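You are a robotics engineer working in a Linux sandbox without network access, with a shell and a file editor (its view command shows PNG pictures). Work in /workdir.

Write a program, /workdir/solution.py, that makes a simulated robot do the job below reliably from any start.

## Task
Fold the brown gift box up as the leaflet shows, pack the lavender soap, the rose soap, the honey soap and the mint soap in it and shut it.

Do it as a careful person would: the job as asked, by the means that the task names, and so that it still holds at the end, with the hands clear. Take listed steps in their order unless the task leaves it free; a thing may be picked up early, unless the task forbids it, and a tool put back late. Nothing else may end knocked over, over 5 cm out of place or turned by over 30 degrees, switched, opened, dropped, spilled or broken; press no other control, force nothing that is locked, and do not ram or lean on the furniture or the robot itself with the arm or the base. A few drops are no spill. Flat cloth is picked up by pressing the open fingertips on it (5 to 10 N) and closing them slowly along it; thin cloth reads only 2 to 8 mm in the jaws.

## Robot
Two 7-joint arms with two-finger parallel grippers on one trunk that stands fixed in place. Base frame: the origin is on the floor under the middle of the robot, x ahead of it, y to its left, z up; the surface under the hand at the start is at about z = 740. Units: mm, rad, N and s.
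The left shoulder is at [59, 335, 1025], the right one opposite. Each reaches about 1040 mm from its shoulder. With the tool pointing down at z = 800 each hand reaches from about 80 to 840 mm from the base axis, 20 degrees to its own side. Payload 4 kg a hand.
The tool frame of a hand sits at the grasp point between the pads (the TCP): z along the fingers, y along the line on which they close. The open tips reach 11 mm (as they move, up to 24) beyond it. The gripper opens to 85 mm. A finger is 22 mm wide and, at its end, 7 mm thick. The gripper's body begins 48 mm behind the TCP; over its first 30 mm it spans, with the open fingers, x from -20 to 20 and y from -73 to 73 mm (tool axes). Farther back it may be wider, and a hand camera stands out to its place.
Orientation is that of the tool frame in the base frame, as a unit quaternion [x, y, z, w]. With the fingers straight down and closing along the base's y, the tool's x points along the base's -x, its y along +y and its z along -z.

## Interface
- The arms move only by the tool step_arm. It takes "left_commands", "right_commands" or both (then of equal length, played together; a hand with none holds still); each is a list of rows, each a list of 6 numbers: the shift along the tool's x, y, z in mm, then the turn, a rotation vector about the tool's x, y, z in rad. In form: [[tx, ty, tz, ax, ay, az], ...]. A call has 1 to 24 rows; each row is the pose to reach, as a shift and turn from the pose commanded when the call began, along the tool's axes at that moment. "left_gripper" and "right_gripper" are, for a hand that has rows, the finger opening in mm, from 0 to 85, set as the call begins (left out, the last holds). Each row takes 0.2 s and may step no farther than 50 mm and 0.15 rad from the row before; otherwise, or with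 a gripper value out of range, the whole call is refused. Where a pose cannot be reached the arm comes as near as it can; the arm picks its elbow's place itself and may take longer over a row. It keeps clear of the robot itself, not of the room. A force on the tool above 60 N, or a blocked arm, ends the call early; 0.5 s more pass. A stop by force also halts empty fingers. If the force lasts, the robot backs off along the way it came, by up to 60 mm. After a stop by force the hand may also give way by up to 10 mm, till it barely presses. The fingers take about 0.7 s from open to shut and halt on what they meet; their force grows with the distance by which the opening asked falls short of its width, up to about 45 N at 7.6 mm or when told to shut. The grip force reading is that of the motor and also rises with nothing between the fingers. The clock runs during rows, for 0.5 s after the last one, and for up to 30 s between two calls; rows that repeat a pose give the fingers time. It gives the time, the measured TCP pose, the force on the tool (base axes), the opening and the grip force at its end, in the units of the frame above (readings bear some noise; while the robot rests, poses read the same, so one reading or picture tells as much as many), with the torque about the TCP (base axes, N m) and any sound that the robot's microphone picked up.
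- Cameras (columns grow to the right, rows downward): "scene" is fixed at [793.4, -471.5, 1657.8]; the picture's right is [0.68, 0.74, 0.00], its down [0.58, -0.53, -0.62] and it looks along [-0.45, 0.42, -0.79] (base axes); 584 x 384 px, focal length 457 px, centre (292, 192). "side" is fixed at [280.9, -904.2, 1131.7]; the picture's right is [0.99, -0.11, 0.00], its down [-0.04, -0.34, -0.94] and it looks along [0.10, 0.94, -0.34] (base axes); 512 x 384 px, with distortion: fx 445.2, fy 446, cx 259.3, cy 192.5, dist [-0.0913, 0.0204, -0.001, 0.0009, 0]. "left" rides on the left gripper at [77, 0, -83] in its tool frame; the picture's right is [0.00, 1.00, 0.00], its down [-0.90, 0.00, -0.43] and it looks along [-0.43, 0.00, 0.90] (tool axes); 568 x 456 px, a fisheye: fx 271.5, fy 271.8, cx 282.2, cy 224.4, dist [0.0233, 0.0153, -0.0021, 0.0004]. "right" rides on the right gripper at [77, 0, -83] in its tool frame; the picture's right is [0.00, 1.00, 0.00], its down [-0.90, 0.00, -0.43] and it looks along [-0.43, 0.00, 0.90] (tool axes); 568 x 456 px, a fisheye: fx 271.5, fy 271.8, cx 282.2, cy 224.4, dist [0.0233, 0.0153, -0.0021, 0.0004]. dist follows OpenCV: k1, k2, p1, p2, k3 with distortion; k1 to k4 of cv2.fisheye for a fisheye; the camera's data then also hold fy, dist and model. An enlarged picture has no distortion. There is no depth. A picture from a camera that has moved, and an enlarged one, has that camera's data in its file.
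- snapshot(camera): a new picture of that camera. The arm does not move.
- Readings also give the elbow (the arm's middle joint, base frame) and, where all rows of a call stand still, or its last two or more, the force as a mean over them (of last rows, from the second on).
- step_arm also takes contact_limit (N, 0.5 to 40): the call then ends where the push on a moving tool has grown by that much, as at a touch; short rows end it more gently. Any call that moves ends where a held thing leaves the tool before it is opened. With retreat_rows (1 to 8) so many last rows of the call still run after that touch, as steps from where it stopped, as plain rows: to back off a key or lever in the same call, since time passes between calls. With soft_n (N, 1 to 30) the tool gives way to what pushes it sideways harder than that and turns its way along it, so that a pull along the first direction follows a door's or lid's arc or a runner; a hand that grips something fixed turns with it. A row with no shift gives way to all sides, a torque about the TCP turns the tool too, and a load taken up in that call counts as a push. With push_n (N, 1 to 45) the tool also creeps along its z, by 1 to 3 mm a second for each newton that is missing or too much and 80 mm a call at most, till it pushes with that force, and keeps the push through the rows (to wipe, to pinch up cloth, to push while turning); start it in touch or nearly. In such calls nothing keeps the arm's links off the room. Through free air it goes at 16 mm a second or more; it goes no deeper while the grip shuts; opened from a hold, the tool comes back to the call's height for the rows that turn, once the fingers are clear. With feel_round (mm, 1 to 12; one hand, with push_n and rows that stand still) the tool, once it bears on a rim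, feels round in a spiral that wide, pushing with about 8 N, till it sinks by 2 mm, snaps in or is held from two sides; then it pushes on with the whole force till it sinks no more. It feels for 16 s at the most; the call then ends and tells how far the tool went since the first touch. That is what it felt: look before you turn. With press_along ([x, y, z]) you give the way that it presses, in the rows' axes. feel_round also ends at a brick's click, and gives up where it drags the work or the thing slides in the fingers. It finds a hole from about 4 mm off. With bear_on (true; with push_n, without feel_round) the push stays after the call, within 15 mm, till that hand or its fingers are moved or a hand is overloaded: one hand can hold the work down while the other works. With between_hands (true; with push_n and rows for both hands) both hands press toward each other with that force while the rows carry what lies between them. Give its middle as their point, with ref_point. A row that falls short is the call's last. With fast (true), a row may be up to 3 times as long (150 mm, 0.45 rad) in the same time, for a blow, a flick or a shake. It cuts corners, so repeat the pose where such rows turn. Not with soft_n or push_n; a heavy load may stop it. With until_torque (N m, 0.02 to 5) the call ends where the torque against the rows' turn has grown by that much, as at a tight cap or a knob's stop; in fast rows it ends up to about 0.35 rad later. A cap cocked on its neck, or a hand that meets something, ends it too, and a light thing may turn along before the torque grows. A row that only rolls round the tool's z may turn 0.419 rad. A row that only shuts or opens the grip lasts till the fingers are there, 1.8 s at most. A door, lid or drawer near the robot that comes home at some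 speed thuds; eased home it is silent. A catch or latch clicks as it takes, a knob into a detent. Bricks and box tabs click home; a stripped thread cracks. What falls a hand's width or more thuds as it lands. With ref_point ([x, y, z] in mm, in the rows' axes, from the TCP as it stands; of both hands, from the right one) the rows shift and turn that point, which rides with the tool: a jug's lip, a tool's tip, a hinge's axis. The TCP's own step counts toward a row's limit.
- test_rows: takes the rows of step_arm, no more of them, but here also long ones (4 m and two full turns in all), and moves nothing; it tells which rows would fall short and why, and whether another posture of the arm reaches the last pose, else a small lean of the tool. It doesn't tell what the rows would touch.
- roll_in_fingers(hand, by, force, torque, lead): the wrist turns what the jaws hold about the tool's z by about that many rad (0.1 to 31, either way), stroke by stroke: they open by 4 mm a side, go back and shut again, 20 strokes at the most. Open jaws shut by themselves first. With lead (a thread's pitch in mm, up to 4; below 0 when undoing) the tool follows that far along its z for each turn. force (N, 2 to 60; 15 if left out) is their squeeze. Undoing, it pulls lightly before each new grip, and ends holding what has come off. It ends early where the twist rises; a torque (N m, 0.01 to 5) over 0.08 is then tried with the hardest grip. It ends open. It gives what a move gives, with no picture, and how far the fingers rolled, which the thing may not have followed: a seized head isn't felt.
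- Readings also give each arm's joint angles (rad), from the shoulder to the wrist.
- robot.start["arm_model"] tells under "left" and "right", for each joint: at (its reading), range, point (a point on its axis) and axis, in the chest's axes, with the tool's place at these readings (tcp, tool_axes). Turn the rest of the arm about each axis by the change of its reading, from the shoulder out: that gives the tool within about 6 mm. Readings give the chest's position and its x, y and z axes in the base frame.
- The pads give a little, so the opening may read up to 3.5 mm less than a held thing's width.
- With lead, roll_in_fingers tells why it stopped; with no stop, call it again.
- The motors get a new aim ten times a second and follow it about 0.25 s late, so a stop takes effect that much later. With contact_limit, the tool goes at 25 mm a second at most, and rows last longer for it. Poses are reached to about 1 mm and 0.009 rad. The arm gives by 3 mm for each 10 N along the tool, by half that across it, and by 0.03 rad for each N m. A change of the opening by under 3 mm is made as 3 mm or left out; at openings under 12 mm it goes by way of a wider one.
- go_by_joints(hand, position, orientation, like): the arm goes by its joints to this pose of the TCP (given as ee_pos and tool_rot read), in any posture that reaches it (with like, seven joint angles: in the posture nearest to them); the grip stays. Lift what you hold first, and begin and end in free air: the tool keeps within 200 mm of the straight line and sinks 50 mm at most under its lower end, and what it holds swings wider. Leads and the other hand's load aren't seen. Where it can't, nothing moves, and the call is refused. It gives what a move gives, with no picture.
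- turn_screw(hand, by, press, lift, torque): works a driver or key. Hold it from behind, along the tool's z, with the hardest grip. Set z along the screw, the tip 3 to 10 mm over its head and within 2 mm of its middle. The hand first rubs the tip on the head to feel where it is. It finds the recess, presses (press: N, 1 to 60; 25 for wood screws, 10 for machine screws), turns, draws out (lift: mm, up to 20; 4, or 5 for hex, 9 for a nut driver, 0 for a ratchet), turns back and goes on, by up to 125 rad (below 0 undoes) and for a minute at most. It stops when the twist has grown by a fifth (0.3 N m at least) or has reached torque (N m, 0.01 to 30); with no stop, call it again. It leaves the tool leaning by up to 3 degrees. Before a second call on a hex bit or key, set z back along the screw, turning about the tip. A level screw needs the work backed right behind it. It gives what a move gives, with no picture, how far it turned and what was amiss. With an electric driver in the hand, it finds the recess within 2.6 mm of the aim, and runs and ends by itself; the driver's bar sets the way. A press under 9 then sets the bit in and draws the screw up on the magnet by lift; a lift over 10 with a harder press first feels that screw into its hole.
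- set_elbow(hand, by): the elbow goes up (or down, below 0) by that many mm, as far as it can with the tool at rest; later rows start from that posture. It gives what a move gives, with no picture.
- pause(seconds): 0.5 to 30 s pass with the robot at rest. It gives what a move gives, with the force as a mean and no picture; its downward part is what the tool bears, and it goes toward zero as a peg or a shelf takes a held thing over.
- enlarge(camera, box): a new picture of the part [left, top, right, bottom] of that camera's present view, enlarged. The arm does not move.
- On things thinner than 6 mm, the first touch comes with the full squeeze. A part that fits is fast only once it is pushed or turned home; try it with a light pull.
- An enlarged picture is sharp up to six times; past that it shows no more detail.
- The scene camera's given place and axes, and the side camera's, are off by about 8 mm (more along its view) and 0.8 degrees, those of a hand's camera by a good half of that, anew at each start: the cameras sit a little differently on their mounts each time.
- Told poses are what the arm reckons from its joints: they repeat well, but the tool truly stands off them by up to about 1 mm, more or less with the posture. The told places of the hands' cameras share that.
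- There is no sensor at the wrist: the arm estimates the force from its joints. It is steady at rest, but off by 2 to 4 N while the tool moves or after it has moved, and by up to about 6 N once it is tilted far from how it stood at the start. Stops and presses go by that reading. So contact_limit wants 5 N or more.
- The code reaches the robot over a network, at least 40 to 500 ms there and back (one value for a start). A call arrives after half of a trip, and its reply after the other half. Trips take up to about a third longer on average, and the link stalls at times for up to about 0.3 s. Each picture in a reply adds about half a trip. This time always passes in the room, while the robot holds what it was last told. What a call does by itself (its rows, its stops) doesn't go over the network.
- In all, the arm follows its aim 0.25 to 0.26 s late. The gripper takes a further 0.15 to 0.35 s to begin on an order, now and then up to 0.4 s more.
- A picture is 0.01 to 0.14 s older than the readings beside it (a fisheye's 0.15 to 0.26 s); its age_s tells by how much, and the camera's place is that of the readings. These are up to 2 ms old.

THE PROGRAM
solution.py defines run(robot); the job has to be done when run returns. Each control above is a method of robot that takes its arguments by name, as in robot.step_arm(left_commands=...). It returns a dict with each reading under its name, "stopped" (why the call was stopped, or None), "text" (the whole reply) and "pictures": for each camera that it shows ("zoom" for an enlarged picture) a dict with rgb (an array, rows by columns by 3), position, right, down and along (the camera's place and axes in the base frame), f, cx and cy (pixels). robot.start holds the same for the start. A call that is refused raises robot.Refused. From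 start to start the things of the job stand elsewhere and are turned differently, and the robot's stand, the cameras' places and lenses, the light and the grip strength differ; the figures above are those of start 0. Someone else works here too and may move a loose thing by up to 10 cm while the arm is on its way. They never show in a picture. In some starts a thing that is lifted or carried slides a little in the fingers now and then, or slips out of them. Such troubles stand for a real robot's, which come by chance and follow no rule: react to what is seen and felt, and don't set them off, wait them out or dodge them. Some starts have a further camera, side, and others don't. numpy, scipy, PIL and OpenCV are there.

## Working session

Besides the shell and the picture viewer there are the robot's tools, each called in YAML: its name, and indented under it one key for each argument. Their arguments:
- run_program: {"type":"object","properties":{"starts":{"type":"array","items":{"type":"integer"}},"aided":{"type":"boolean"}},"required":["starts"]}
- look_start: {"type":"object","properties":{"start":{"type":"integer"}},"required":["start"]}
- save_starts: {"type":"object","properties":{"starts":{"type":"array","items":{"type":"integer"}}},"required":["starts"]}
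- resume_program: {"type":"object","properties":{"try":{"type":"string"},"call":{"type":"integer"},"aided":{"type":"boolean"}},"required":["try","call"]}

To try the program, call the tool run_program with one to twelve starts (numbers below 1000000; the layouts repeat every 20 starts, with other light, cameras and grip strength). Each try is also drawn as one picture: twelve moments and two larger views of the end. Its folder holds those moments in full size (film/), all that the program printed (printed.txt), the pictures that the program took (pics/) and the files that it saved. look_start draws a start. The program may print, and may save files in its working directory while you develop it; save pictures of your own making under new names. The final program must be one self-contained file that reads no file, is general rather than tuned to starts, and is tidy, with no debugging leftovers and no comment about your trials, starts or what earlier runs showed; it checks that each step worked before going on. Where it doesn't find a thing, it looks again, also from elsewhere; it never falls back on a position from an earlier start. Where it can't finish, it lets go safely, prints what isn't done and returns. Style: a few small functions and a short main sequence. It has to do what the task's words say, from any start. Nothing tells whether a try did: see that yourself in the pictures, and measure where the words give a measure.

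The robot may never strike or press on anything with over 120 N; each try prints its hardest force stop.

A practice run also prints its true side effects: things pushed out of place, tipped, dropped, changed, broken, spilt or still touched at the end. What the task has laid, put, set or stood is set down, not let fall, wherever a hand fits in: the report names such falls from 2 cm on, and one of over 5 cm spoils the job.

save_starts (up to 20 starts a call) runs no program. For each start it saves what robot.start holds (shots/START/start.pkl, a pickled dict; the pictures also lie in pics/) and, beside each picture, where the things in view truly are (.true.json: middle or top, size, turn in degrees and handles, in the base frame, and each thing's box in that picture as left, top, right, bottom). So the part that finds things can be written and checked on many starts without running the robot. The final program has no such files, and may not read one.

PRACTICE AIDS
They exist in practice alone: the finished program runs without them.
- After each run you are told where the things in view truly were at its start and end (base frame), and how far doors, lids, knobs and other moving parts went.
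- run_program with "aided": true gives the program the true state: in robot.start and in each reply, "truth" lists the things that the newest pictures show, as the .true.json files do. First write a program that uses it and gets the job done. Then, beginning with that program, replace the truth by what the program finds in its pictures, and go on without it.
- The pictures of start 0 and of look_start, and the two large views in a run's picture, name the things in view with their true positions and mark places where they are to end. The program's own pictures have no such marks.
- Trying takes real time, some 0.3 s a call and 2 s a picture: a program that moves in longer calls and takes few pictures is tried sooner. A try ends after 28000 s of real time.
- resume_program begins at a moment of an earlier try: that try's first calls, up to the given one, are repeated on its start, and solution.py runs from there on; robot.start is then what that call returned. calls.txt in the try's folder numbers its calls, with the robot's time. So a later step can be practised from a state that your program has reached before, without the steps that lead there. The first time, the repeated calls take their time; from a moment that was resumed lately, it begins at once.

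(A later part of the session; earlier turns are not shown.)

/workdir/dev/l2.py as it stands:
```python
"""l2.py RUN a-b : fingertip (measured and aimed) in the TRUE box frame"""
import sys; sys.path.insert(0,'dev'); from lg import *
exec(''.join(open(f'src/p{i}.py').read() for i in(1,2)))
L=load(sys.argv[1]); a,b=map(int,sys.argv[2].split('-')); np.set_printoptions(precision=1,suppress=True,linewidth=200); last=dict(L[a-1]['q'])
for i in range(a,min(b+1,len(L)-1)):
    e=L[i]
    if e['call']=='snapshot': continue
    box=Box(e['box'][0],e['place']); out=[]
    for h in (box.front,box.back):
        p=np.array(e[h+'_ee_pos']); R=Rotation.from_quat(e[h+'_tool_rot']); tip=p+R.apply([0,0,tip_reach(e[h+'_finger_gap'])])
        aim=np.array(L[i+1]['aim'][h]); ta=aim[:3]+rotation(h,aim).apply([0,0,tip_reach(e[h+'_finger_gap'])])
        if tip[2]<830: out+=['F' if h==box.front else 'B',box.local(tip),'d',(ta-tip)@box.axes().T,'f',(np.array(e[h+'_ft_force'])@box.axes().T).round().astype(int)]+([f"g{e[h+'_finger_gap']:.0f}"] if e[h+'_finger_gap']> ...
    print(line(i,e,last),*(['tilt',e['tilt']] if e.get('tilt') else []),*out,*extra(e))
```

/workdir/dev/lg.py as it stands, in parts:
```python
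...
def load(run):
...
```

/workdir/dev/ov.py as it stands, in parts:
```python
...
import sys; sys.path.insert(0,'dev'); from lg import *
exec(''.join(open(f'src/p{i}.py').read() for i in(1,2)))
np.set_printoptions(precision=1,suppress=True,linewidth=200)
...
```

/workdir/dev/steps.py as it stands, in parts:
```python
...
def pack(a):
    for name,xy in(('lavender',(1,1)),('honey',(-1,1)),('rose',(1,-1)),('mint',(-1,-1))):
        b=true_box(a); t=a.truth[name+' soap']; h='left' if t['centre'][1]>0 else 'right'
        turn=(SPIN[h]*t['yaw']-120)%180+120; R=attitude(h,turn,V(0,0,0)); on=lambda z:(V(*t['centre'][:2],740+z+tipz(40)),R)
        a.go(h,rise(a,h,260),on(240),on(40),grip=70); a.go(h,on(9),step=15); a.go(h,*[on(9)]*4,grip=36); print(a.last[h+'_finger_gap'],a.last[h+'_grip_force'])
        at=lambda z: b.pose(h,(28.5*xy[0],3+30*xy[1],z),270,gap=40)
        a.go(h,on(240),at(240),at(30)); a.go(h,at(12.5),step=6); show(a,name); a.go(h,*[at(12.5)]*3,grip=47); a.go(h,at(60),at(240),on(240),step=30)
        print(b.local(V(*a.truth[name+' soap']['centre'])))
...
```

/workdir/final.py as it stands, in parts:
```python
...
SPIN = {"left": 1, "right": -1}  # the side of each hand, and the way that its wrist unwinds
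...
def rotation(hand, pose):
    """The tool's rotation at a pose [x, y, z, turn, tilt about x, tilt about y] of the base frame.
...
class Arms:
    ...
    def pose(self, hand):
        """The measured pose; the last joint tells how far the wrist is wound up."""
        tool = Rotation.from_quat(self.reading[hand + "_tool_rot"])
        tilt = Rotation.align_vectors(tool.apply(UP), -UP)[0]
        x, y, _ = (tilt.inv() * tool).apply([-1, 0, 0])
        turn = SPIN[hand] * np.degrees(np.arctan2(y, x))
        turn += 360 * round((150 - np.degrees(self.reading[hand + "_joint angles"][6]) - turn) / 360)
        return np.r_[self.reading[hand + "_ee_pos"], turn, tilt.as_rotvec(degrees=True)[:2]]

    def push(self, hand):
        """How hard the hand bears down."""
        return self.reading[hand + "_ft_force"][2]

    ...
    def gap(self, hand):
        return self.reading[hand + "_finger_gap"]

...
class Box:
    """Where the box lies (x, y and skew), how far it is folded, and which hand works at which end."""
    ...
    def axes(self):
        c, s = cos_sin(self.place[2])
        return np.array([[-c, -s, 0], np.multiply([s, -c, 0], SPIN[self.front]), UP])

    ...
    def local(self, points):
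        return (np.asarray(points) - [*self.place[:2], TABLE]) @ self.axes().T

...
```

run_program:
  starts: [0,9,13]
  aided: true

```text
start 0: the program ran to its end; ended at 835 s after 465 calls; force stops 0; side effects: none; picture: runs/036_start0/film.png
truly, at the start (base frame, mm): brown gift box middle [520.0, 71.0, 741.0], turned 173.0 degrees; lavender soap middle [348.0, 447.0, 749.0], turned -146.0 degrees; brown gift box inside top [520.0, 69.0, 743.0], turned 173.0 degrees; rose soap middle [494.0, 432.0, 749.0], turned -138.0 degrees; honey soap middle [382.0, -273.0, 749.0], turned -62.0 degrees; mint soap middle [422.0, -401.0, 749.0], turned 173.0 degrees; brown gift box lid middle [496.0, -137.0, 741.0], turned to 0.0 degrees (shut 90.0, open 0.0); brown gift box left lid wing middle [586.0, -151.0, 741.0], turned to 0.0 degrees (shut 90.0, open 0.0); brown gift box back wall middle [507.0, -35.0, 741.0], turned to -0.0 degrees (shut 90.0, open 0.0); brown gift box left back ear middle [609.0, -47.0, 741.0], turned to 0.0 degrees (shut 90.0, open 0.0); brown gift box lid flap middle [484.0, -233.0, 741.0], turned to 0.0 degrees (shut 90.0, open 0.0); brown gift box right lid wing middle [404.0, -129.0, 741.0], turned to 0.0 degrees (shut 90.0, open 0.0); brown gift box inner wall middle [539.0, 235.0, 741.0], turned to 0.0 degrees (shut 90.0, open 0.0); brown gift box wall top middle [535.0, 206.0, 741.0], turned to -0.0 degrees (shut 90.0, open 0.0); brown gift box right back ear middle [406.0, -23.0, 741.0], turned to 0.0 degrees (shut 90.0, open 0.0); brown gift box front wall middle [532.0, 178.0, 741.0], turned to -0.0 degrees (shut 90.0, open 0.0)
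truly, at the end (base frame, mm): brown gift box middle [457.0, 55.0, 741.0], turned 179.0 degrees; lavender soap middle [430.0, 88.0, 752.0], turned -91.0 degrees; brown gift box inside top [457.0, 54.0, 743.0], turned 179.0 degrees; rose soap middle [428.0, 26.0, 752.0], turned -90.0 degrees; honey soap middle [488.0, 85.0, 752.0], turned -91.0 degrees; mint soap middle [487.0, 24.0, 752.0], turned 89.0 degrees; brown gift box wall top middle [458.0, 134.0, 793.0], turned to 86.7 degrees (shut 90.0, open 0.0); brown gift box front wall middle [458.0, 137.0, 767.0], turned to 89.4 degrees (shut 90.0, open 0.0); brown gift box inner wall middle [458.0, 130.0, 768.0], turned to 92.5 degrees (shut 90.0, open 0.0); brown gift box right front ear middle [411.0, 134.0, 767.0], turned to 89.6 degrees (shut 90.0, open 0.0); brown gift box lid flap middle [458.0, 126.0, 767.0], turned to 85.8 degrees (shut 90.0, open 0.0); brown gift box left front ear middle [505.0, 133.0, 767.0], turned to 89.6 degrees (shut 90.0, open 0.0); brown gift box lid middle [457.0, 48.0, 790.0], turned to 93.9 degrees (shut 90.0, open 0.0); brown gift box right side middle [380.0, 57.0, 767.0], turned to 89.9 degrees (shut 90.0, open 0.0); brown gift box right lid wing middle [387.0, 52.0, 771.0], turned to 95.5 degrees (shut 90.0, open 0.0); brown gift box left lid wing middle [526.0, 50.0, 771.0], turned to 97.5 degrees (shut 90.0, open 0.0)
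truly, parts that move: brown gift box lid turns from 90 (shut) to 0 (open) degrees: 0 at the start, -1 to 93.9 on the way, 93.9 at the end; brown gift box left lid wing turns from 90 (shut) to 0 (open) degrees: 0 at the start, 0 to 163.5 on the way, 97.5 at the end; brown gift box back wall turns from 90 (shut) to 0 (open) degrees: -0 at the start, -0.1 to 90.8 on the way, 87.7 at the end; brown gift box left back ear turns from 90 (shut) to 0 (open) degrees: 0 at the start, 0 to 168.8 on the way, 90.4 at the end; brown gift box lid flap turns from 90 (shut) to 0 (open) degrees: 0 at the start, 0 to 102.1 on the way, 85.8 at the end; brown gift box right lid wing turns from 90 (shut) to 0 (open) degrees: 0 at the start, 0 to 161.4 on the way, 95.5 at the end; brown gift box inner wall turns from 90 (shut) to 0 (open) degrees: 0 at the start, 0 to 109.2 on the way, 92.5 at the end; brown gift box wall top turns from 90 (shut) to 0 (open) degrees: -0 at the start, -0 to 97.3 on the way, 86.7 at the end
check near side seen 78 true 78
check far side seen 78 true 78
check far back ear seen 52 true 99
check near back ear seen 52 true 102
check far front ear seen 110 true 69
check near front ear seen 124 true 68
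check flap seen 46 true 48
check near wing seen 98 true 96
fold_wing: the box is not to be made out
check far wing seen 98 true 98

start 9: the program ran to its end; ended at 1028 s after 468 calls; force stops 0; side effects: none; picture: runs/036_start9/film.png
truly, at the start (base frame, mm): brown gift box middle [612.0, 56.0, 741.0], turned 162.0 degrees; lavender soap middle [653.0, 399.0, 749.0], turned 107.0 degrees; brown gift box inside top [612.0, 55.0, 743.0], turned 162.0 degrees; rose soap middle [527.0, 395.0, 749.0], turned -163.0 degrees; honey soap middle [818.0, -217.0, 749.0], turned -115.0 degrees; mint soap middle [422.0, -303.0, 749.0], turned 85.0 degrees; brown gift box right front ear middle [548.0, 190.0, 741.0], turned to -0.0 degrees (shut 90.0, open 0.0); brown gift box lid flap middle [520.0, -236.0, 741.0], turned to 0.0 degrees (shut 90.0, open 0.0); brown gift box lid middle [549.0, -143.0, 741.0], turned to 0.0 degrees (shut 90.0, open 0.0); brown gift box right lid wing middle [461.0, -119.0, 741.0], turned to 0.0 degrees (shut 90.0, open 0.0); brown gift box right side middle [515.0, 87.0, 741.0], turned to -0.0 degrees (shut 90.0, open 0.0); brown gift box left lid wing middle [636.0, -174.0, 741.0], turned to 0.0 degrees (shut 90.0, open 0.0); brown gift box wall top middle [654.0, 186.0, 741.0], turned to -0.0 degrees (shut 90.0, open 0.0); brown gift box front wall middle [645.0, 159.0, 741.0], turned to -0.0 degrees (shut 90.0, open 0.0); brown gift box inner wall middle [662.0, 213.0, 741.0], turned to 0.0 degrees (shut 90.0, open 0.0); brown gift box back wall middle [580.0, -46.0, 741.0], turned to -0.0 degrees (shut 90.0, open 0.0)
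truly, at the end (base frame, mm): brown gift box middle [522.0, 4.0, 741.0], turned 180.0 degrees; lavender soap middle [494.0, 33.0, 752.0], turned -90.0 degrees; brown gift box inside top [522.0, 2.0, 743.0], turned 180.0 degrees; rose soap middle [494.0, -28.0, 752.0], turned -90.0 degrees; honey soap middle [552.0, 34.0, 752.0], turned 90.0 degrees; mint soap middle [552.0, -27.0, 752.0], turned 90.0 degrees; brown gift box wall top middle [522.0, 82.0, 793.0], turned to 86.3 degrees (shut 90.0, open 0.0); brown gift box right front ear middle [475.0, 82.0, 767.0], turned to 89.6 degrees (shut 90.0, open 0.0); brown gift box right back ear middle [474.0, -74.0, 767.0], turned to 91.2 degrees (shut 90.0, open 0.0); brown gift box front wall middle [522.0, 85.0, 767.0], turned to 89.4 degrees (shut 90.0, open 0.0); brown gift box back wall middle [522.0, -79.0, 767.0], turned to 87.8 degrees (shut 90.0, open 0.0); brown gift box inner wall middle [522.0, 78.0, 768.0], turned to 92.9 degrees (shut 90.0, open 0.0); brown gift box lid flap middle [522.0, 74.0, 767.0], turned to 85.9 degrees (shut 90.0, open 0.0); brown gift box left front ear middle [569.0, 82.0, 767.0], turned to 89.6 degrees (shut 90.0, open 0.0); brown gift box left back ear middle [570.0, -74.0, 767.0], turned to 90.8 degrees (shut 90.0, open 0.0); brown gift box right side middle [445.0, 4.0, 767.0], turned to 89.8 degrees (shut 90.0, open 0.0)
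truly, parts that move: brown gift box right front ear turns from 90 (shut) to 0 (open) degrees: -0 at the start, -0 to 132.8 on the way, 89.6 at the end; brown gift box lid flap turns from 90 (shut) to 0 (open) degrees: 0 at the start, 0 to 104.7 on the way, 85.9 at the end; brown gift box lid turns from 90 (shut) to 0 (open) degrees: 0 at the start, -0.9 to 93.9 on the way, 93.9 at the end; brown gift box right lid wing turns from 90 (shut) to 0 (open) degrees: 0 at the start, 0 to 161.4 on the way, 95.7 at the end; brown gift box right side turns from 90 (shut) to 0 (open) degrees: -0 at the start, -0 to 133.2 on the way, 89.8 at the end; brown gift box left lid wing turns from 90 (shut) to 0 (open) degrees: 0 at the start, 0 to 162.4 on the way, 96.4 at the end; brown gift box wall top turns from 90 (shut) to 0 (open) degrees: -0 at the start, -0 to 97.2 on the way, 86.3 at the end; brown gift box front wall turns from 90 (shut) to 0 (open) degrees: -0 at the start, -0 to 90.6 on the way, 89.4 at the end
check near side seen 2 true 3
fold_side: the near side does not stand up
check near side seen 78 true 78
check far side seen 80 true 79
check far back ear seen 52 true 101
check near back ear seen 52 true 102
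check far front ear seen 98 true 71
check near front ear seen 108 true 70
check flap seen 50 true 50
check near wing seen 96 true 96
check far wing seen 96 true 97

start 13: the program ran to its end; ended at 853 s after 486 calls; force stops 0; side effects: none; picture: runs/036_start13/film.png
truly, at the start (base frame, mm): brown gift box middle [482.0, -54.0, 741.0], turned -24.0 degrees; lavender soap middle [387.0, 183.0, 749.0], turned 94.0 degrees; brown gift box inside top [483.0, -52.0, 743.0], turned -24.0 degrees; rose soap middle [428.0, 266.0, 749.0], turned -72.0 degrees; honey soap middle [572.0, -320.0, 749.0], turned -61.0 degrees; mint soap middle [562.0, -434.0, 749.0], turned 31.0 degrees; brown gift box right front ear middle [531.0, -194.0, 741.0], turned to -0.0 degrees (shut 90.0, open 0.0); brown gift box left back ear middle [433.0, 86.0, 741.0], turned to 0.0 degrees (shut 90.0, open 0.0); brown gift box inner wall middle [414.0, -204.0, 741.0], turned to 0.0 degrees (shut 90.0, open 0.0); brown gift box wall top middle [426.0, -178.0, 741.0], turned to -0.0 degrees (shut 90.0, open 0.0); brown gift box front wall middle [438.0, -151.0, 741.0], turned to -0.0 degrees (shut 90.0, open 0.0); brown gift box left lid wing middle [486.0, 178.0, 741.0], turned to 0.0 degrees (shut 90.0, open 0.0); brown gift box back wall middle [526.0, 44.0, 741.0], turned to -0.0 degrees (shut 90.0, open 0.0); brown gift box lid middle [568.0, 137.0, 741.0], turned to 0.0 degrees (shut 90.0, open 0.0); brown gift box left side middle [389.0, -12.0, 741.0], turned to -0.0 degrees (shut 90.0, open 0.0); brown gift box right side middle [575.0, -96.0, 741.0], turned to -0.0 degrees (shut 90.0, open 0.0)
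truly, at the end (base frame, mm): brown gift box middle [464.0, -44.0, 741.0], turned 2.0 degrees; lavender soap middle [437.0, -75.0, 752.0], turned 92.0 degrees; brown gift box inside top [463.0, -42.0, 743.0], turned 2.0 degrees; rose soap middle [435.0, -12.0, 752.0], turned 92.0 degrees; honey soap middle [494.0, -71.0, 752.0], turned -88.0 degrees; mint soap middle [492.0, -10.0, 752.0], turned -88.0 degrees; brown gift box wall top middle [466.0, -122.0, 793.0], turned to 87.1 degrees (shut 90.0, open 0.0); brown gift box front wall middle [466.0, -126.0, 767.0], turned to 89.4 degrees (shut 90.0, open 0.0); brown gift box left front ear middle [419.0, -124.0, 767.0], turned to 89.6 degrees (shut 90.0, open 0.0); brown gift box inner wall middle [466.0, -119.0, 768.0], turned to 92.1 degrees (shut 90.0, open 0.0); brown gift box lid flap middle [466.0, -114.0, 767.0], turned to 85.9 degrees (shut 90.0, open 0.0); brown gift box right front ear middle [514.0, -121.0, 767.0], turned to 89.6 degrees (shut 90.0, open 0.0); brown gift box lid middle [463.0, -37.0, 790.0], turned to 93.9 degrees (shut 90.0, open 0.0); brown gift box left side middle [387.0, -47.0, 767.0], turned to 89.7 degrees (shut 90.0, open 0.0); brown gift box back wall middle [461.0, 39.0, 767.0], turned to 87.7 degrees (shut 90.0, open 0.0); brown gift box left lid wing middle [393.0, -42.0, 771.0], turned to 94.8 degrees (shut 90.0, open 0.0)
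truly, parts that move: brown gift box right front ear turns from 90 (shut) to 0 (open) degrees: -0 at the start, -0.5 to 134.3 on the way, 89.6 at the end; brown gift box left back ear turns from 90 (shut) to 0 (open) degrees: 0 at the start, 0 to 172 on the way, 90.6 at the end; brown gift box inner wall turns from 90 (shut) to 0 (open) degrees: 0 at the start, 0 to 109.2 on the way, 92.1 at the end; brown gift box wall top turns from 90 (shut) to 0 (open) degrees: -0 at the start, -0 to 97.4 on the way, 87.1 at the end; brown gift box front wall turns from 90 (shut) to 0 (open) degrees: -0 at the start, -0 to 90.6 on the way, 89.4 at the end; brown gift box left lid wing turns from 90 (shut) to 0 (open) degrees: 0 at the start, 0 to 160.4 on the way, 94.8 at the end; brown gift box back wall turns from 90 (shut) to 0 (open) degrees: -0 at the start, -0 to 90.8 on the way, 87.7 at the end; brown gift box lid turns from 90 (shut) to 0 (open) degrees: 0 at the start, -0.8 to 93.9 on the way, 93.9 at the end
check near side seen 0 true 0
fold_side: the near side does not stand up
check near side seen 78 true 78
check far side seen 78 true 79
check far back ear seen 52 true 102
check near back ear seen 50 true 101
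check far front ear seen 58 true 69
check near front ear seen 58 true 71
check flap seen 46 true 48
check near wing seen 96 true 95
check far wing seen 96 true 97
```

```bash
cd /workdir; cp final.py dev/final_036.py
for s in 0 9 13; do python dev/lg.py 036_start$s | cut -c1-200; done
```

```text
0 0s   | 520 71 -7 err
15 0s survey  | 520 71 -7 err
30 43s clear_way  | 520 71 -7 err
63 0s fold_side Rs=78 | 528 70 -5 err [0.4 0.4 0.4]
76 0s slide  | 449 46 0 err [ 0.3 -0.2  0.2]
107 0s fold_side Ls=78 | 445 45 -2 err [ 0.3 -0.6  0.4]
187 0s fold_ear Rs=76 Ls=76 Rfe=68 Lfe=69 Rbe=101 Lbe=99 | 449 47 -1 err [1.2 1.6 0.4]
    214 fold_front:665 heard: click, click
221 0s fold_front Rs=90 Ls=89 Rfe=90 Lfe=90 fw=89 top=87 in=92 | 450 46 -1 err [0.6 0.2 0.1]
242 419s fold_back_wall  | 452 47 0 err [0.7 0.4 0.1]
266 459s fold_flap flap=48 | 452 47 0 err [ 0.3 -0.8 -0.4]
333 0s fold_wing bw=2 Rw=96 Lw=97 | 454 45 -1 err [ 0. -0. -0.]
334 578s lift_hands  | 454 47 -1 err
367 637s fold_wing  | 454 47 -1 err [ 0. -0. -0.]
371 0s locate_tray  | 454 47 -1 err [2.1 1.1 0.2]
431 757s pack_soap  | 454 47 -1 err
464 0s shut_lid Rbe=91 Lbe=90 bw=88 lid=94 flap=86 | 457 55 -1 err [2.1 1.7 0.2]
465 835s spread_hands  | 457 55 -1 err
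left []
right [(4, np.float64(0.08), 'crease:530')]
0 0s   | 612 56 -18 err
15 0s survey  | 612 56 -18 err
30 54s clear_way  | 612 56 -18 err
63 0s fold_side Rs=3 | 623 53 -19 err [1.6 0.8 0.4]
64 132s lift_hands  | 623 53 -19 err
95 0s fold_side Rs=78 | 628 52 -19 err [ 1.   1.1 -0.4]
108 0s slide  | 511 -4 0 err [ 1.   0.4 -0.5]
138 0s fold_side Ls=79 | 509 -6 -1 err [1.3 0.9 0.1]
218 0s fold_ear Ls=76 Rfe=70 Lfe=71 Rbe=102 Lbe=101 | 513 -5 0 err [ 1.8  1.  -0.4]
    245 fold_front:665 heard: click, click
252 0s fold_front Rs=90 Ls=89 Rfe=90 Lfe=90 fw=89 top=86 in=93 | 516 -5 0 err [1.5 0.6 0.4]
273 576s fold_back_wall  | 516 -4 0 err [0.9 0.3 0.5]
297 625s fold_flap flap=50 | 517 -5 0 err [0.5 0.7 0.4]
356 759s fold_wing bw=3 Rw=96 Lw=97 | 520 -6 0 err [ 0. -0.  0.]
360 0s locate_tray  | 520 -6 0 err [ 1.6  1.1 -0.1]
434 936s pack_soap  | 520 -6 0 err
467 0s shut_lid Rbe=91 Lbe=91 bw=88 lid=94 flap=86 | 522 4 0 err [1.7 0.9 0.1]
468 1028s spread_hands  | 522 4 0 err
left []
right [(4, np.float64(0.2), 'fold_front:643')]
0 0s   | 482 -54 -24 err
15 0s survey  | 482 -54 -24 err
45 68s clear_way  | 482 -54 -24 err
77 0s fold_side  | 490 -56 -25 err [ 0.5 -1.3  0.5]
78 128s lift_hands  | 490 -56 -25 err
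109 0s fold_side Ls=78 | 496 -58 -24 err [ 0.5 -1.3  0.5]
137 0s slide  | 459 -37 0 err [-0.4 -1.1 -0.3]
167 0s fold_side Rs=79 | 456 -36 1 err [ 0.3 -1.2  0.2]
247 0s fold_ear Rs=76 Ls=75 Rfe=69 Lfe=71 Rbe=101 Lbe=101 | 459 -38 0 err [1.4 1.3 0.6]
    274 fold_front:665 heard: click, click
281 0s fold_front Rs=89 Ls=90 Rfe=90 Lfe=90 fw=89 top=87 in=92 | 460 -39 0 err [ 0.8 -1.1  0.7]
302 508s fold_back_wall  | 460 -38 1 err [ 0.6 -1.4  0.6]
326 548s fold_flap flap=48 | 460 -38 1 err [ 2.1 -0.5  0.1]
388 659s fold_wing bw=3 Rw=97 Lw=95 | 462 -37 2 err [ 0. -0.  0.]
392 0s locate_tray  | 462 -37 2 err [ 2.1  0.2 -0.3]
452 774s pack_soap  | 462 -37 2 err
485 0s shut_lid Rbe=90 Lbe=91 bw=88 lid=94 flap=86 | 464 -44 2 err [ 2.2  0.3 -0.3]
486 853s spread_hands  | 464 -44 2 err
left [(4, np.float64(0.09), 'crease:530')]
right []
```

View /workdir/runs/036_start13/film.png

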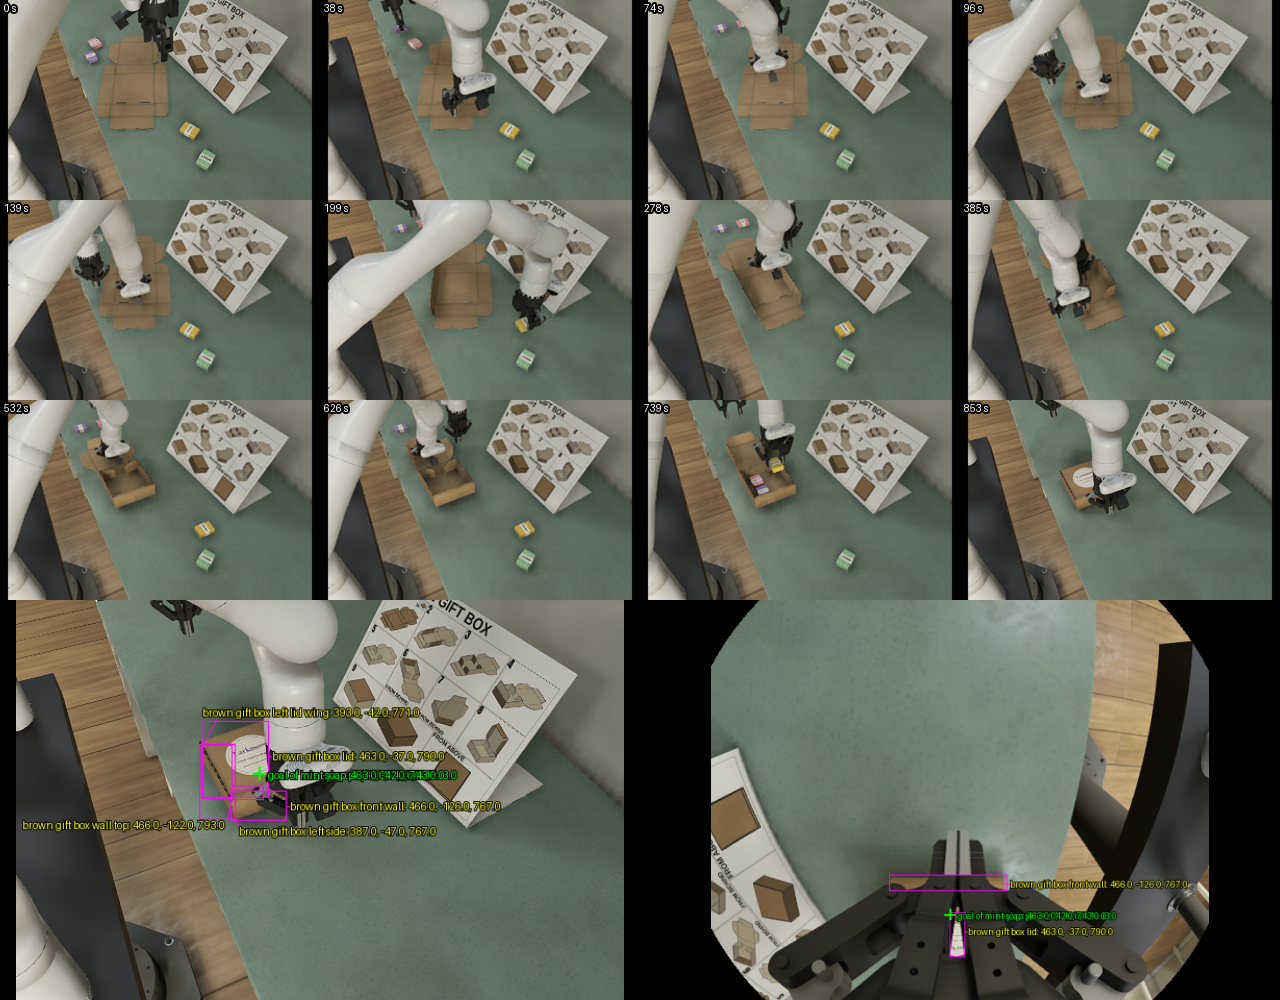

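```bash
cd /workdir; n=$(grep -n "step=5" final.py | head -0); python dev/l2.py 036_start9 39-53 | sed 's/  */ /g'; python dev/l2.py 036_start13 54-66| sed 's/  */ /g';  python dev/l2.py 036_start13 86-96| sed 's/  */ /g'
```

```text
39 75s fold_side:548 B [-1.4 10.6 7.7] d [ 2.5 3.1 -21.7] f [ 7 11 30]
40 77s pry:510 F [142.6 1.6 11.3] d [ 0.3 -0.8 0.5] f [-1 1 0] B [-1.6 10.4 7.7] d [ 2.7 3.2 -21.7] f [ 6 11 31]
41 78s pry:511 F [142.7 0.8 0.1] d [ 0.1 -0. -1.1] f [1 0 5] B [-1.7 10.3 7.7] d [ 2.8 3.4 -21.7] f [ 6 11 31]
42 80s pry:513 F [132.2 2.1 -0.2] d [-7.5 -0.2 -0.8] f [12 -2 10] B [-0.9 10.9 7.7] d [ 5.9 4. -21.7] f [ 3 9 28]
43 82s pry:513 F [131.7 1.7 -0. ] d [-7.8 -0.2 -1. ] f [14 -1 11] B [-0.6 10. 7.7] d [ 7.7 4.5 -21.7] f [ 2 7 27]
44 83s pry:513 F [130.8 1.8 -0. ] d [-9. -0. -1.] f [16 0 11] B [-0.6 10.6 7.8] d [ 8.7 4.3 -21.8] f [ 0 6 27]
45 84s pry:513 F [131.2 1.6 -0. ] d [-10.1 -0.1 -1. ] f [18 -2 12] B [ 0.5 10.1 7.7] d [ 9.8 4.4 -21.7] f [-1 6 26]
46 85s pry:513 F [131.2 2.1 0.1] d [-11.2 -0.1 -1.1] f [19 -3 12] B [ 1.3 11. 7.7] d [ 10.9 4.1 -21.7] f [-2 5 26]
47 86s pry:513 F [131. 0.6 -0. ] d [-11.6 0.1 -1. ] f [20 0 13] B [2.6 9.9 7.5] d [ 12.1 3.9 -21.5] f [-4 4 24]
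48 88s pry:513 F [130.4 1.4 -0.1] d [-12. -0.1 -0.9] f [20 0 15] B [ 3.6 10.7 7.8] d [ 13. 3.8 -21.8] f [-5 4 25]
49 91s pry:517 Rs=2 F [103.1 2.9 38.2] d [ 0.4 -0.6 0.2] f [0 0 0] B [ 6.9 10.2 7.5] d [ 13.9 4. -21.5] f [-7 4 26]
50 94s pry:518 F [169.2 4.3 25.8] d [-0.3 -0.7 -0.3] f [-1 0 2] B [6.1 9.8 7.5] d [ 13.7 4.1 -21.5] f [-7 4 26]
51 96s locate:456 B [6.3 9.8 7.5] d [ 13.5 4.1 -21.5] f [-6 4 26]
52 98s locate:457 B [6.5 9.7 7.5] d [ 13.3 4.2 -21.5] f [-6 4 26]
54 83s fold_side:548 F [ -1.4 -10.6 6.4] d [ 0.6 -0.7 -15.1] f [ 1 -5 33]
55 85s pry:510 F [ -1.5 -10.6 6.4] d [ 0.7 -0.7 -15.1] f [ 1 -5 33] B [142.8 1.1 11.6] d [-0.1 -0.8 0.2] f [-1 0 1]
56 86s pry:511 F [ -1.5 -10.6 6.4] d [ 0.7 -0.7 -15.1] f [ 1 -5 33] B [142.4 1.8 -0. ] d [ 0.3 -1.5 -1. ] f [0 2 6]
57 88s pry:513 F [ -0.6 -11.9 6.5] d [ 2.5 -0.7 -15.2] f [-1 -4 31] B [132. -0.5 -0.1] d [-8.6 -0.5 -0.9] f [14 0 9]
58 88s pry:513 F [ -0.8 -11.9 6.5] d [ 3.6 -1. -15.2] f [-2 -4 31] B [131.4 -0.8 -0.2] d [-10. -0.6 -0.8] f [15 1 10]
59 89s pry:513 F [ 0.2 -11.6 6.5] d [ 4.9 -1.2 -15.2] f [-4 -4 30] B [131.2 -0.5 -0. ] d [-10.6 -0.8 -1. ] f [16 1 11]
60 90s pry:513 F [ 0.8 -11.3 6.6] d [ 6.5 -1.4 -15.3] f [-5 -4 29] B [131.3 -0.4 -0. ] d [-11.5 -0.8 -1. ] f [18 1 11]
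61 91s pry:513 F [ 1.4 -12. 6.4] d [ 7.7 -1.5 -15.1] f [-6 -4 29] B [131.3 -1.3 -0.1] d [-12.6 -0.7 -0.9] f [20 1 11]
62 91s pry:513 F [ 2.8 -12.2 6.6] d [ 8.6 -1.3 -15.3] f [-7 -5 30] B [131. -1.2 -0.2] d [-13.1 -0.8 -0.8] f [20 1 12]
63 94s pry:517 F [ 4.4 -12.2 6.4] d [ 10.1 -1.6 -15.1] f [-9 -5 30] B [102. -1.8 38.1] d [-0.2 -0.5 0.3] f [1 1 0]
64 96s pry:518 F [ 4.4 -12.2 6.4] d [ 10.1 -1.6 -15.1] f [-9 -5 30] B [165. -1.9 26.1] d [ 0.1 -0.3 -0.6] f [-1 1 0]
65 99s locate:456 F [ 4.4 -12.1 6.4] d [ 10.1 -1.7 -15.1] f [-9 -4 30]
66 100s locate:457 F [ 4.4 -12.1 6.4] d [ 10.1 -1.7 -15.1] f [-9 -4 30]
87 137s fold_side:548 F [ -0.9 -12.9 6.6] d [ 0.1 -0.3 -15.7] f [-1 -7 34]
88 139s pry:510 F [ -0.9 -12.7 6.6] d [ 0.2 -0.4 -15.7] f [-1 -7 34] B [143.5 -1.9 11.9] d [-1.2 -0.4 -0.1] f [1 1 0]
89 140s pry:511 F [ -0.9 -12.7 6.6] d [ 0.2 -0.4 -15.7] f [-1 -7 34] B [143.2 -2.2 -0. ] d [-0.9 -0. -1. ] f [1 1 2]
90 141s pry:513 F [ -0.1 -12.5 6.5] d [ 2.4 -1. -15.6] f [-3 -6 32] B [132. -2.1 -0. ] d [-8.5 -0.3 -1. ] f [14 2 7]
91 142s pry:513 F [ 0.2 -13.2 6.6] d [ 4.2 -1.1 -15.8] f [-5 -6 32] B [131.2 -0.4 -0. ] d [-8.9 -0.7 -1. ] f [15 2 8]
92 143s pry:513 F [ 0.8 -12.3 6.6] d [ 5. -1.5 -15.8] f [-6 -5 31] B [131.3 0.2 0.1] d [-10.7 -0.8 -1.1] f [17 2 9]
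93 144s pry:513 F [ 1.1 -12.5 6.5] d [ 5.6 -1.7 -15.7] f [-6 -5 30] B [130.7 -0.4 -0. ] d [-12.2 -0.7 -1. ] f [18 1 10]
94 144s pry:513 F [ 2.1 -12.5 6.4] d [ 6.8 -1.6 -15.6] f [-8 -5 30] B [131. -0.3 -0. ] d [-13.3 -0.7 -1. ] f [20 2 10]
95 146s pry:517 Ls=58 F [ 3.2 -13.3 6.2] d [ 8.5 -2.1 -15.4] f [-9 -4 30] B [107.5 -1.3 42.2] d [-6.3 -1. -3.8] f [13 2 11]
96 149s pry:518 Ls=25 F [ 3.3 -13.2 6.2] d [ 8.4 -2.1 -15.4] f [-8 -4 30] B [162.3 -2.1 26.4] d [-0.8 0.2 -0.8] f [0 0 1]
```

```bash
cd /workdir; cat > dev/l3.py <<'E'
import sys; sys.path.insert(0,'dev'); from lg import *
exec(''.join(open(f'src/p{i}.py').read() for i in(1,2)))
np.set_printoptions(precision=1,suppress=True,linewidth=200)
for run in sys.argv[1:]:
    L=load(run)
    P=[i for i,e in enumerate(L) if e['where'].startswith('pry')]
    ends=[i for i in P if i+1 not in P]
    for i in ends:
        e=L[i-2]; box=Box(e['box'][0],e['place']); n=L[i-1]
        h=max(SPIN,key=lambda h:np.linalg.norm(np.subtract(L[i][h+'_ee_pos'],e[h+'_ee_pos'])))
        R=Rotation.from_quat(e[h+'_tool_rot']); tip=e[h+'_ee_pos']+R.apply([0,0,24.2]); aim=np.array(n['aim'][h]); Ra=rotation(h,aim); ta=aim[:3]+Ra.apply([0,0,24.2]); A=box.axes().T
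        ch={k:v for k,v in n['q'].items() if abs(v-e['q'].get(k,0))>8}
        print(run[4:],e['step'][5:],box.local(tip),'d',(ta-tip)@A,'lean',np.degrees(-R.apply([0,0,1])@A)[:2],'f',(e[h+'_ft_force']@A).round(),'gap',e[h+'_finger_gap'],e[h+'_grip_force'],'->',ch)
E
python dev/l3.py 036_start0 036_start9 036_start13 | sed 's/  */ /g'
```

```text
start0 side [131.8 -1. -0.2] d [-14.8 1.7 -0.7] lean [ 0.5 -0.1] f [20. 2. 8.] gap 0.0 32.8 -> {'Rs': 59}
start0 side [-131. 0.1 0.6] d [16.5 -4.3 -4.7] lean [0.2 0. ] f [-21. -0. -2.] gap 0.0 36.7 -> {}
start0 flap [ 0.1 339.5 -0.3] d [ 1.5 -12.8 -2.3] lean [0.3 0.6] f [ 2. 20. 12.] gap 0.0 35.1 -> {'flap': 57}
start0 wing [118.8 206.3 -0.3] d [-15.7 -2.6 -0.6] lean [ 0. -0.2] f [21. -0. 12.] gap 0.0 36.4 -> {'Rw': 53}
start0 wing [-120. 205.5 -0.1] d [15.9 -3.3 -4. ] lean [0.3 0. ] f [-21. 2. 1.] gap 0.0 35.6 -> {'Lw': 59}
start0 wing [-97. 206.1 -0.1] d [ 5.1 -0.4 -4. ] lean [-1.4 0.1] f [-5. -1. 6.] gap 0.0 35.8 -> {}
start9 side [130.4 1.4 -0.1] d [-12. -0.1 -0.9] lean [0.3 0.1] f [20. -0. 15.] gap 0.0 29.3 -> {}
start9 side [132.2 -0.8 -0.1] d [-12.4 0.5 -0.9] lean [0.1 0.1] f [21. -2. 14.] gap 0.0 28.7 -> {'Rs': 61}
start9 side [-132. -1. 0.7] d [15.5 -2.8 -4.8] lean [-0. 0.2] f [-20. -1. 2.] gap 0.0 29.1 -> {'Ls': 60}
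start9 flap [ -3.9 339.3 0.5] d [ 1.3 -13.9 -3.2] lean [0.4 0.6] f [ 3. 21. 9.] gap 0.0 25.6 -> {'flap': 59}
start9 wing [117.8 204.9 0.3] d [-11. -1.1 -1.2] lean [ 0.4 -0.2] f [20. 2. 12.] gap 0.0 28.5 -> {'Rw': 47}
start9 wing [-118.2 205.2 0.8] d [15.2 -3.5 -4.9] lean [ 0.2 -0.1] f [-20. 4. 2.] gap 0.0 28.7 -> {'Lw': 58}
start13 side [131. -1.2 -0.2] d [-13.1 -0.8 -0.8] lean [ 0.4 -0. ] f [20. 1. 12.] gap 0.0 24.8 -> {}
start13 side [131. -0.3 0. ] d [-13.3 -0.7 -1. ] lean [0.3 0. ] f [20. 2. 10.] gap 0.0 24.2 -> {'Ls': 58}
start13 side [-131.3 -0.2 0.1] d [14.8 -4.4 -4.2] lean [-0.1 -0.1] f [-20. -0. 1.] gap 0.0 25.7 -> {'Rs': 58}
start13 flap [ -2.2 339.9 0. ] d [ 1.2 -13.8 -2.6] lean [0.1 0.6] f [ 3. 21. 10.] gap 0.0 22.4 -> {'flap': 57}
start13 wing [118.5 204.4 -0.2] d [-15. -1.9 -0.7] lean [ 0. -0.2] f [21. 2. 13.] gap 0.0 25.6 -> {'Lw': 54}
start13 wing [-120. 206. 0.7] d [15.1 -5.2 -4.8] lean [ 0.4 -0.2] f [-21. 4. 0.] gap 0.0 25.8 -> {'Rw': 59}
```

```bash
cd /workdir; python dev/ov.py 036_start0 036_start9 036_start13 | awk '$5=="False" || /share 0\.[0-8]/ || /share 0\.9[0-5]/'; python - <<'E'
import sys; sys.path.insert(0,'/workdir/dev')
from lg import *
for r in('035_start0','035_start6','036_start0','036_start9','036_start13'):
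    L=load(r); last={}
    for i,e in enumerate(L):
        for k,t in e['T'].items():
            if k.endswith('soap'):
                c=np.array(t['centre'])
                if k in last and np.linalg.norm(c-last[k])>8 and c[2]<751 and last[k][2]<751: print(r,i,e['where'],k,last[k],c)
                last[k]=c
E
```

```text
036_start0 327 fold_wing right False [ 1.3 -2.  -0. ] n 23 share 1.00
036_start0 330 fold_wing right False [ 1.7 -0.7 -0.4] n 26 share 1.00
036_start0 333 fold_wing right False [ 0.7 -2.1  0.4] n 42 share 1.00
```

```bash
cd /workdir; python dev/ov.py 036_start0 | awk '$2>240' | cut -c12-; python dev/ov.py 036_start0:327,333,371,436,464,221 >/dev/null
```

```text
250 fold_flap right True [ 0.3 -0.8 -0.3] n 148 share 1.00
258 fold_flap right True [-0.3 -0.4 -0.3] n 109 share 1.00
264 fold_flap right True [-0.1 -0.6 -0.4] n 109 share 1.00
274 fold_wing right True [ 0.2 -1.3 -0.4] n 99 share 1.00
289 fold_wing right True [-0.7 -0.6 -0.4] n 53 share 1.00
297 fold_wing right True [ 1.1 -0.7 -0.6] n 59 share 1.00
307 fold_wing right True [-0.1 -0.5 -0.3] n 62 share 1.00
319 fold_wing right True [ 1.2 -0.2 -0.1] n 21 share 1.00
327 fold_wing right False [ 1.3 -2.  -0. ] n 23 share 1.00
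330 fold_wing right False [ 1.7 -0.7 -0.4] n 26 share 1.00
333 fold_wing right False [ 0.7 -2.1  0.4] n 42 share 1.00
342 fold_wing right True [ 1.3 -0.6 -0.1] n 19 share 1.00
357 fold_wing right True [ 1.6 -0.2 -0.1] n 17 share 1.00
365 fold_wing right True [1.2 0.3 0.2] n 19 share 1.00
371 locate_tray left True [2.1 1.1 0.2] n 123 share 1.00
435 shut_lid left True [2.1 0.6 0.2] n 124 share 1.00
464 shut_lid left True [1.2 1.7 0.1] n 106 share 1.00Traceback (most recent call last):
  File "/workdir/dev/ov.py", line 24, in <module>
    e=L[i]; v=view_of(e); b=box_of(e); ok=fit_box(b,[v]); n=len(card_edges(b,v,3)[0])
              ~~~~~~~^^^
  File "/workdir/dev/ov.py", line 6, in view_of
    p=dict(e['picture']); p['rgb']=cv2.imdecode(p['rgb'],1); return View(p,np.array(e['mount'][p['hand']]))
           ~^^^^^^^^^^^
KeyError: 'picture'
```

View /workdir/pics/t.png

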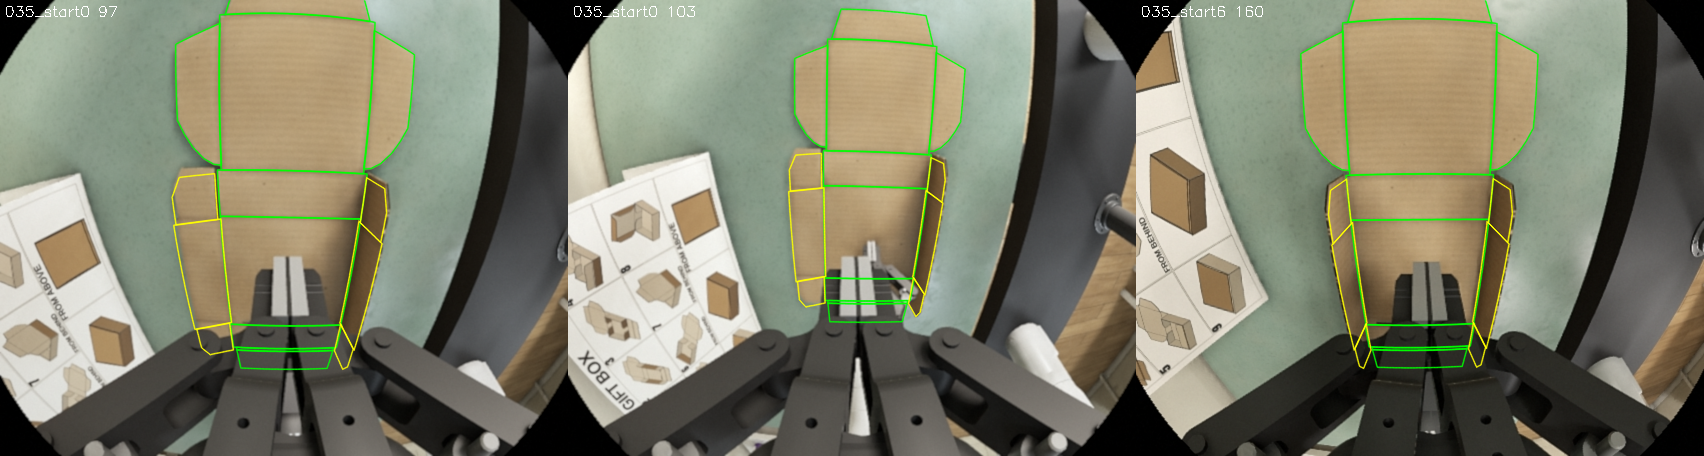

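```bash
cd /workdir; python dev/ov.py 036_start0:307,319,327,371,464,221 >/dev/null
```

```text
(no output)
```

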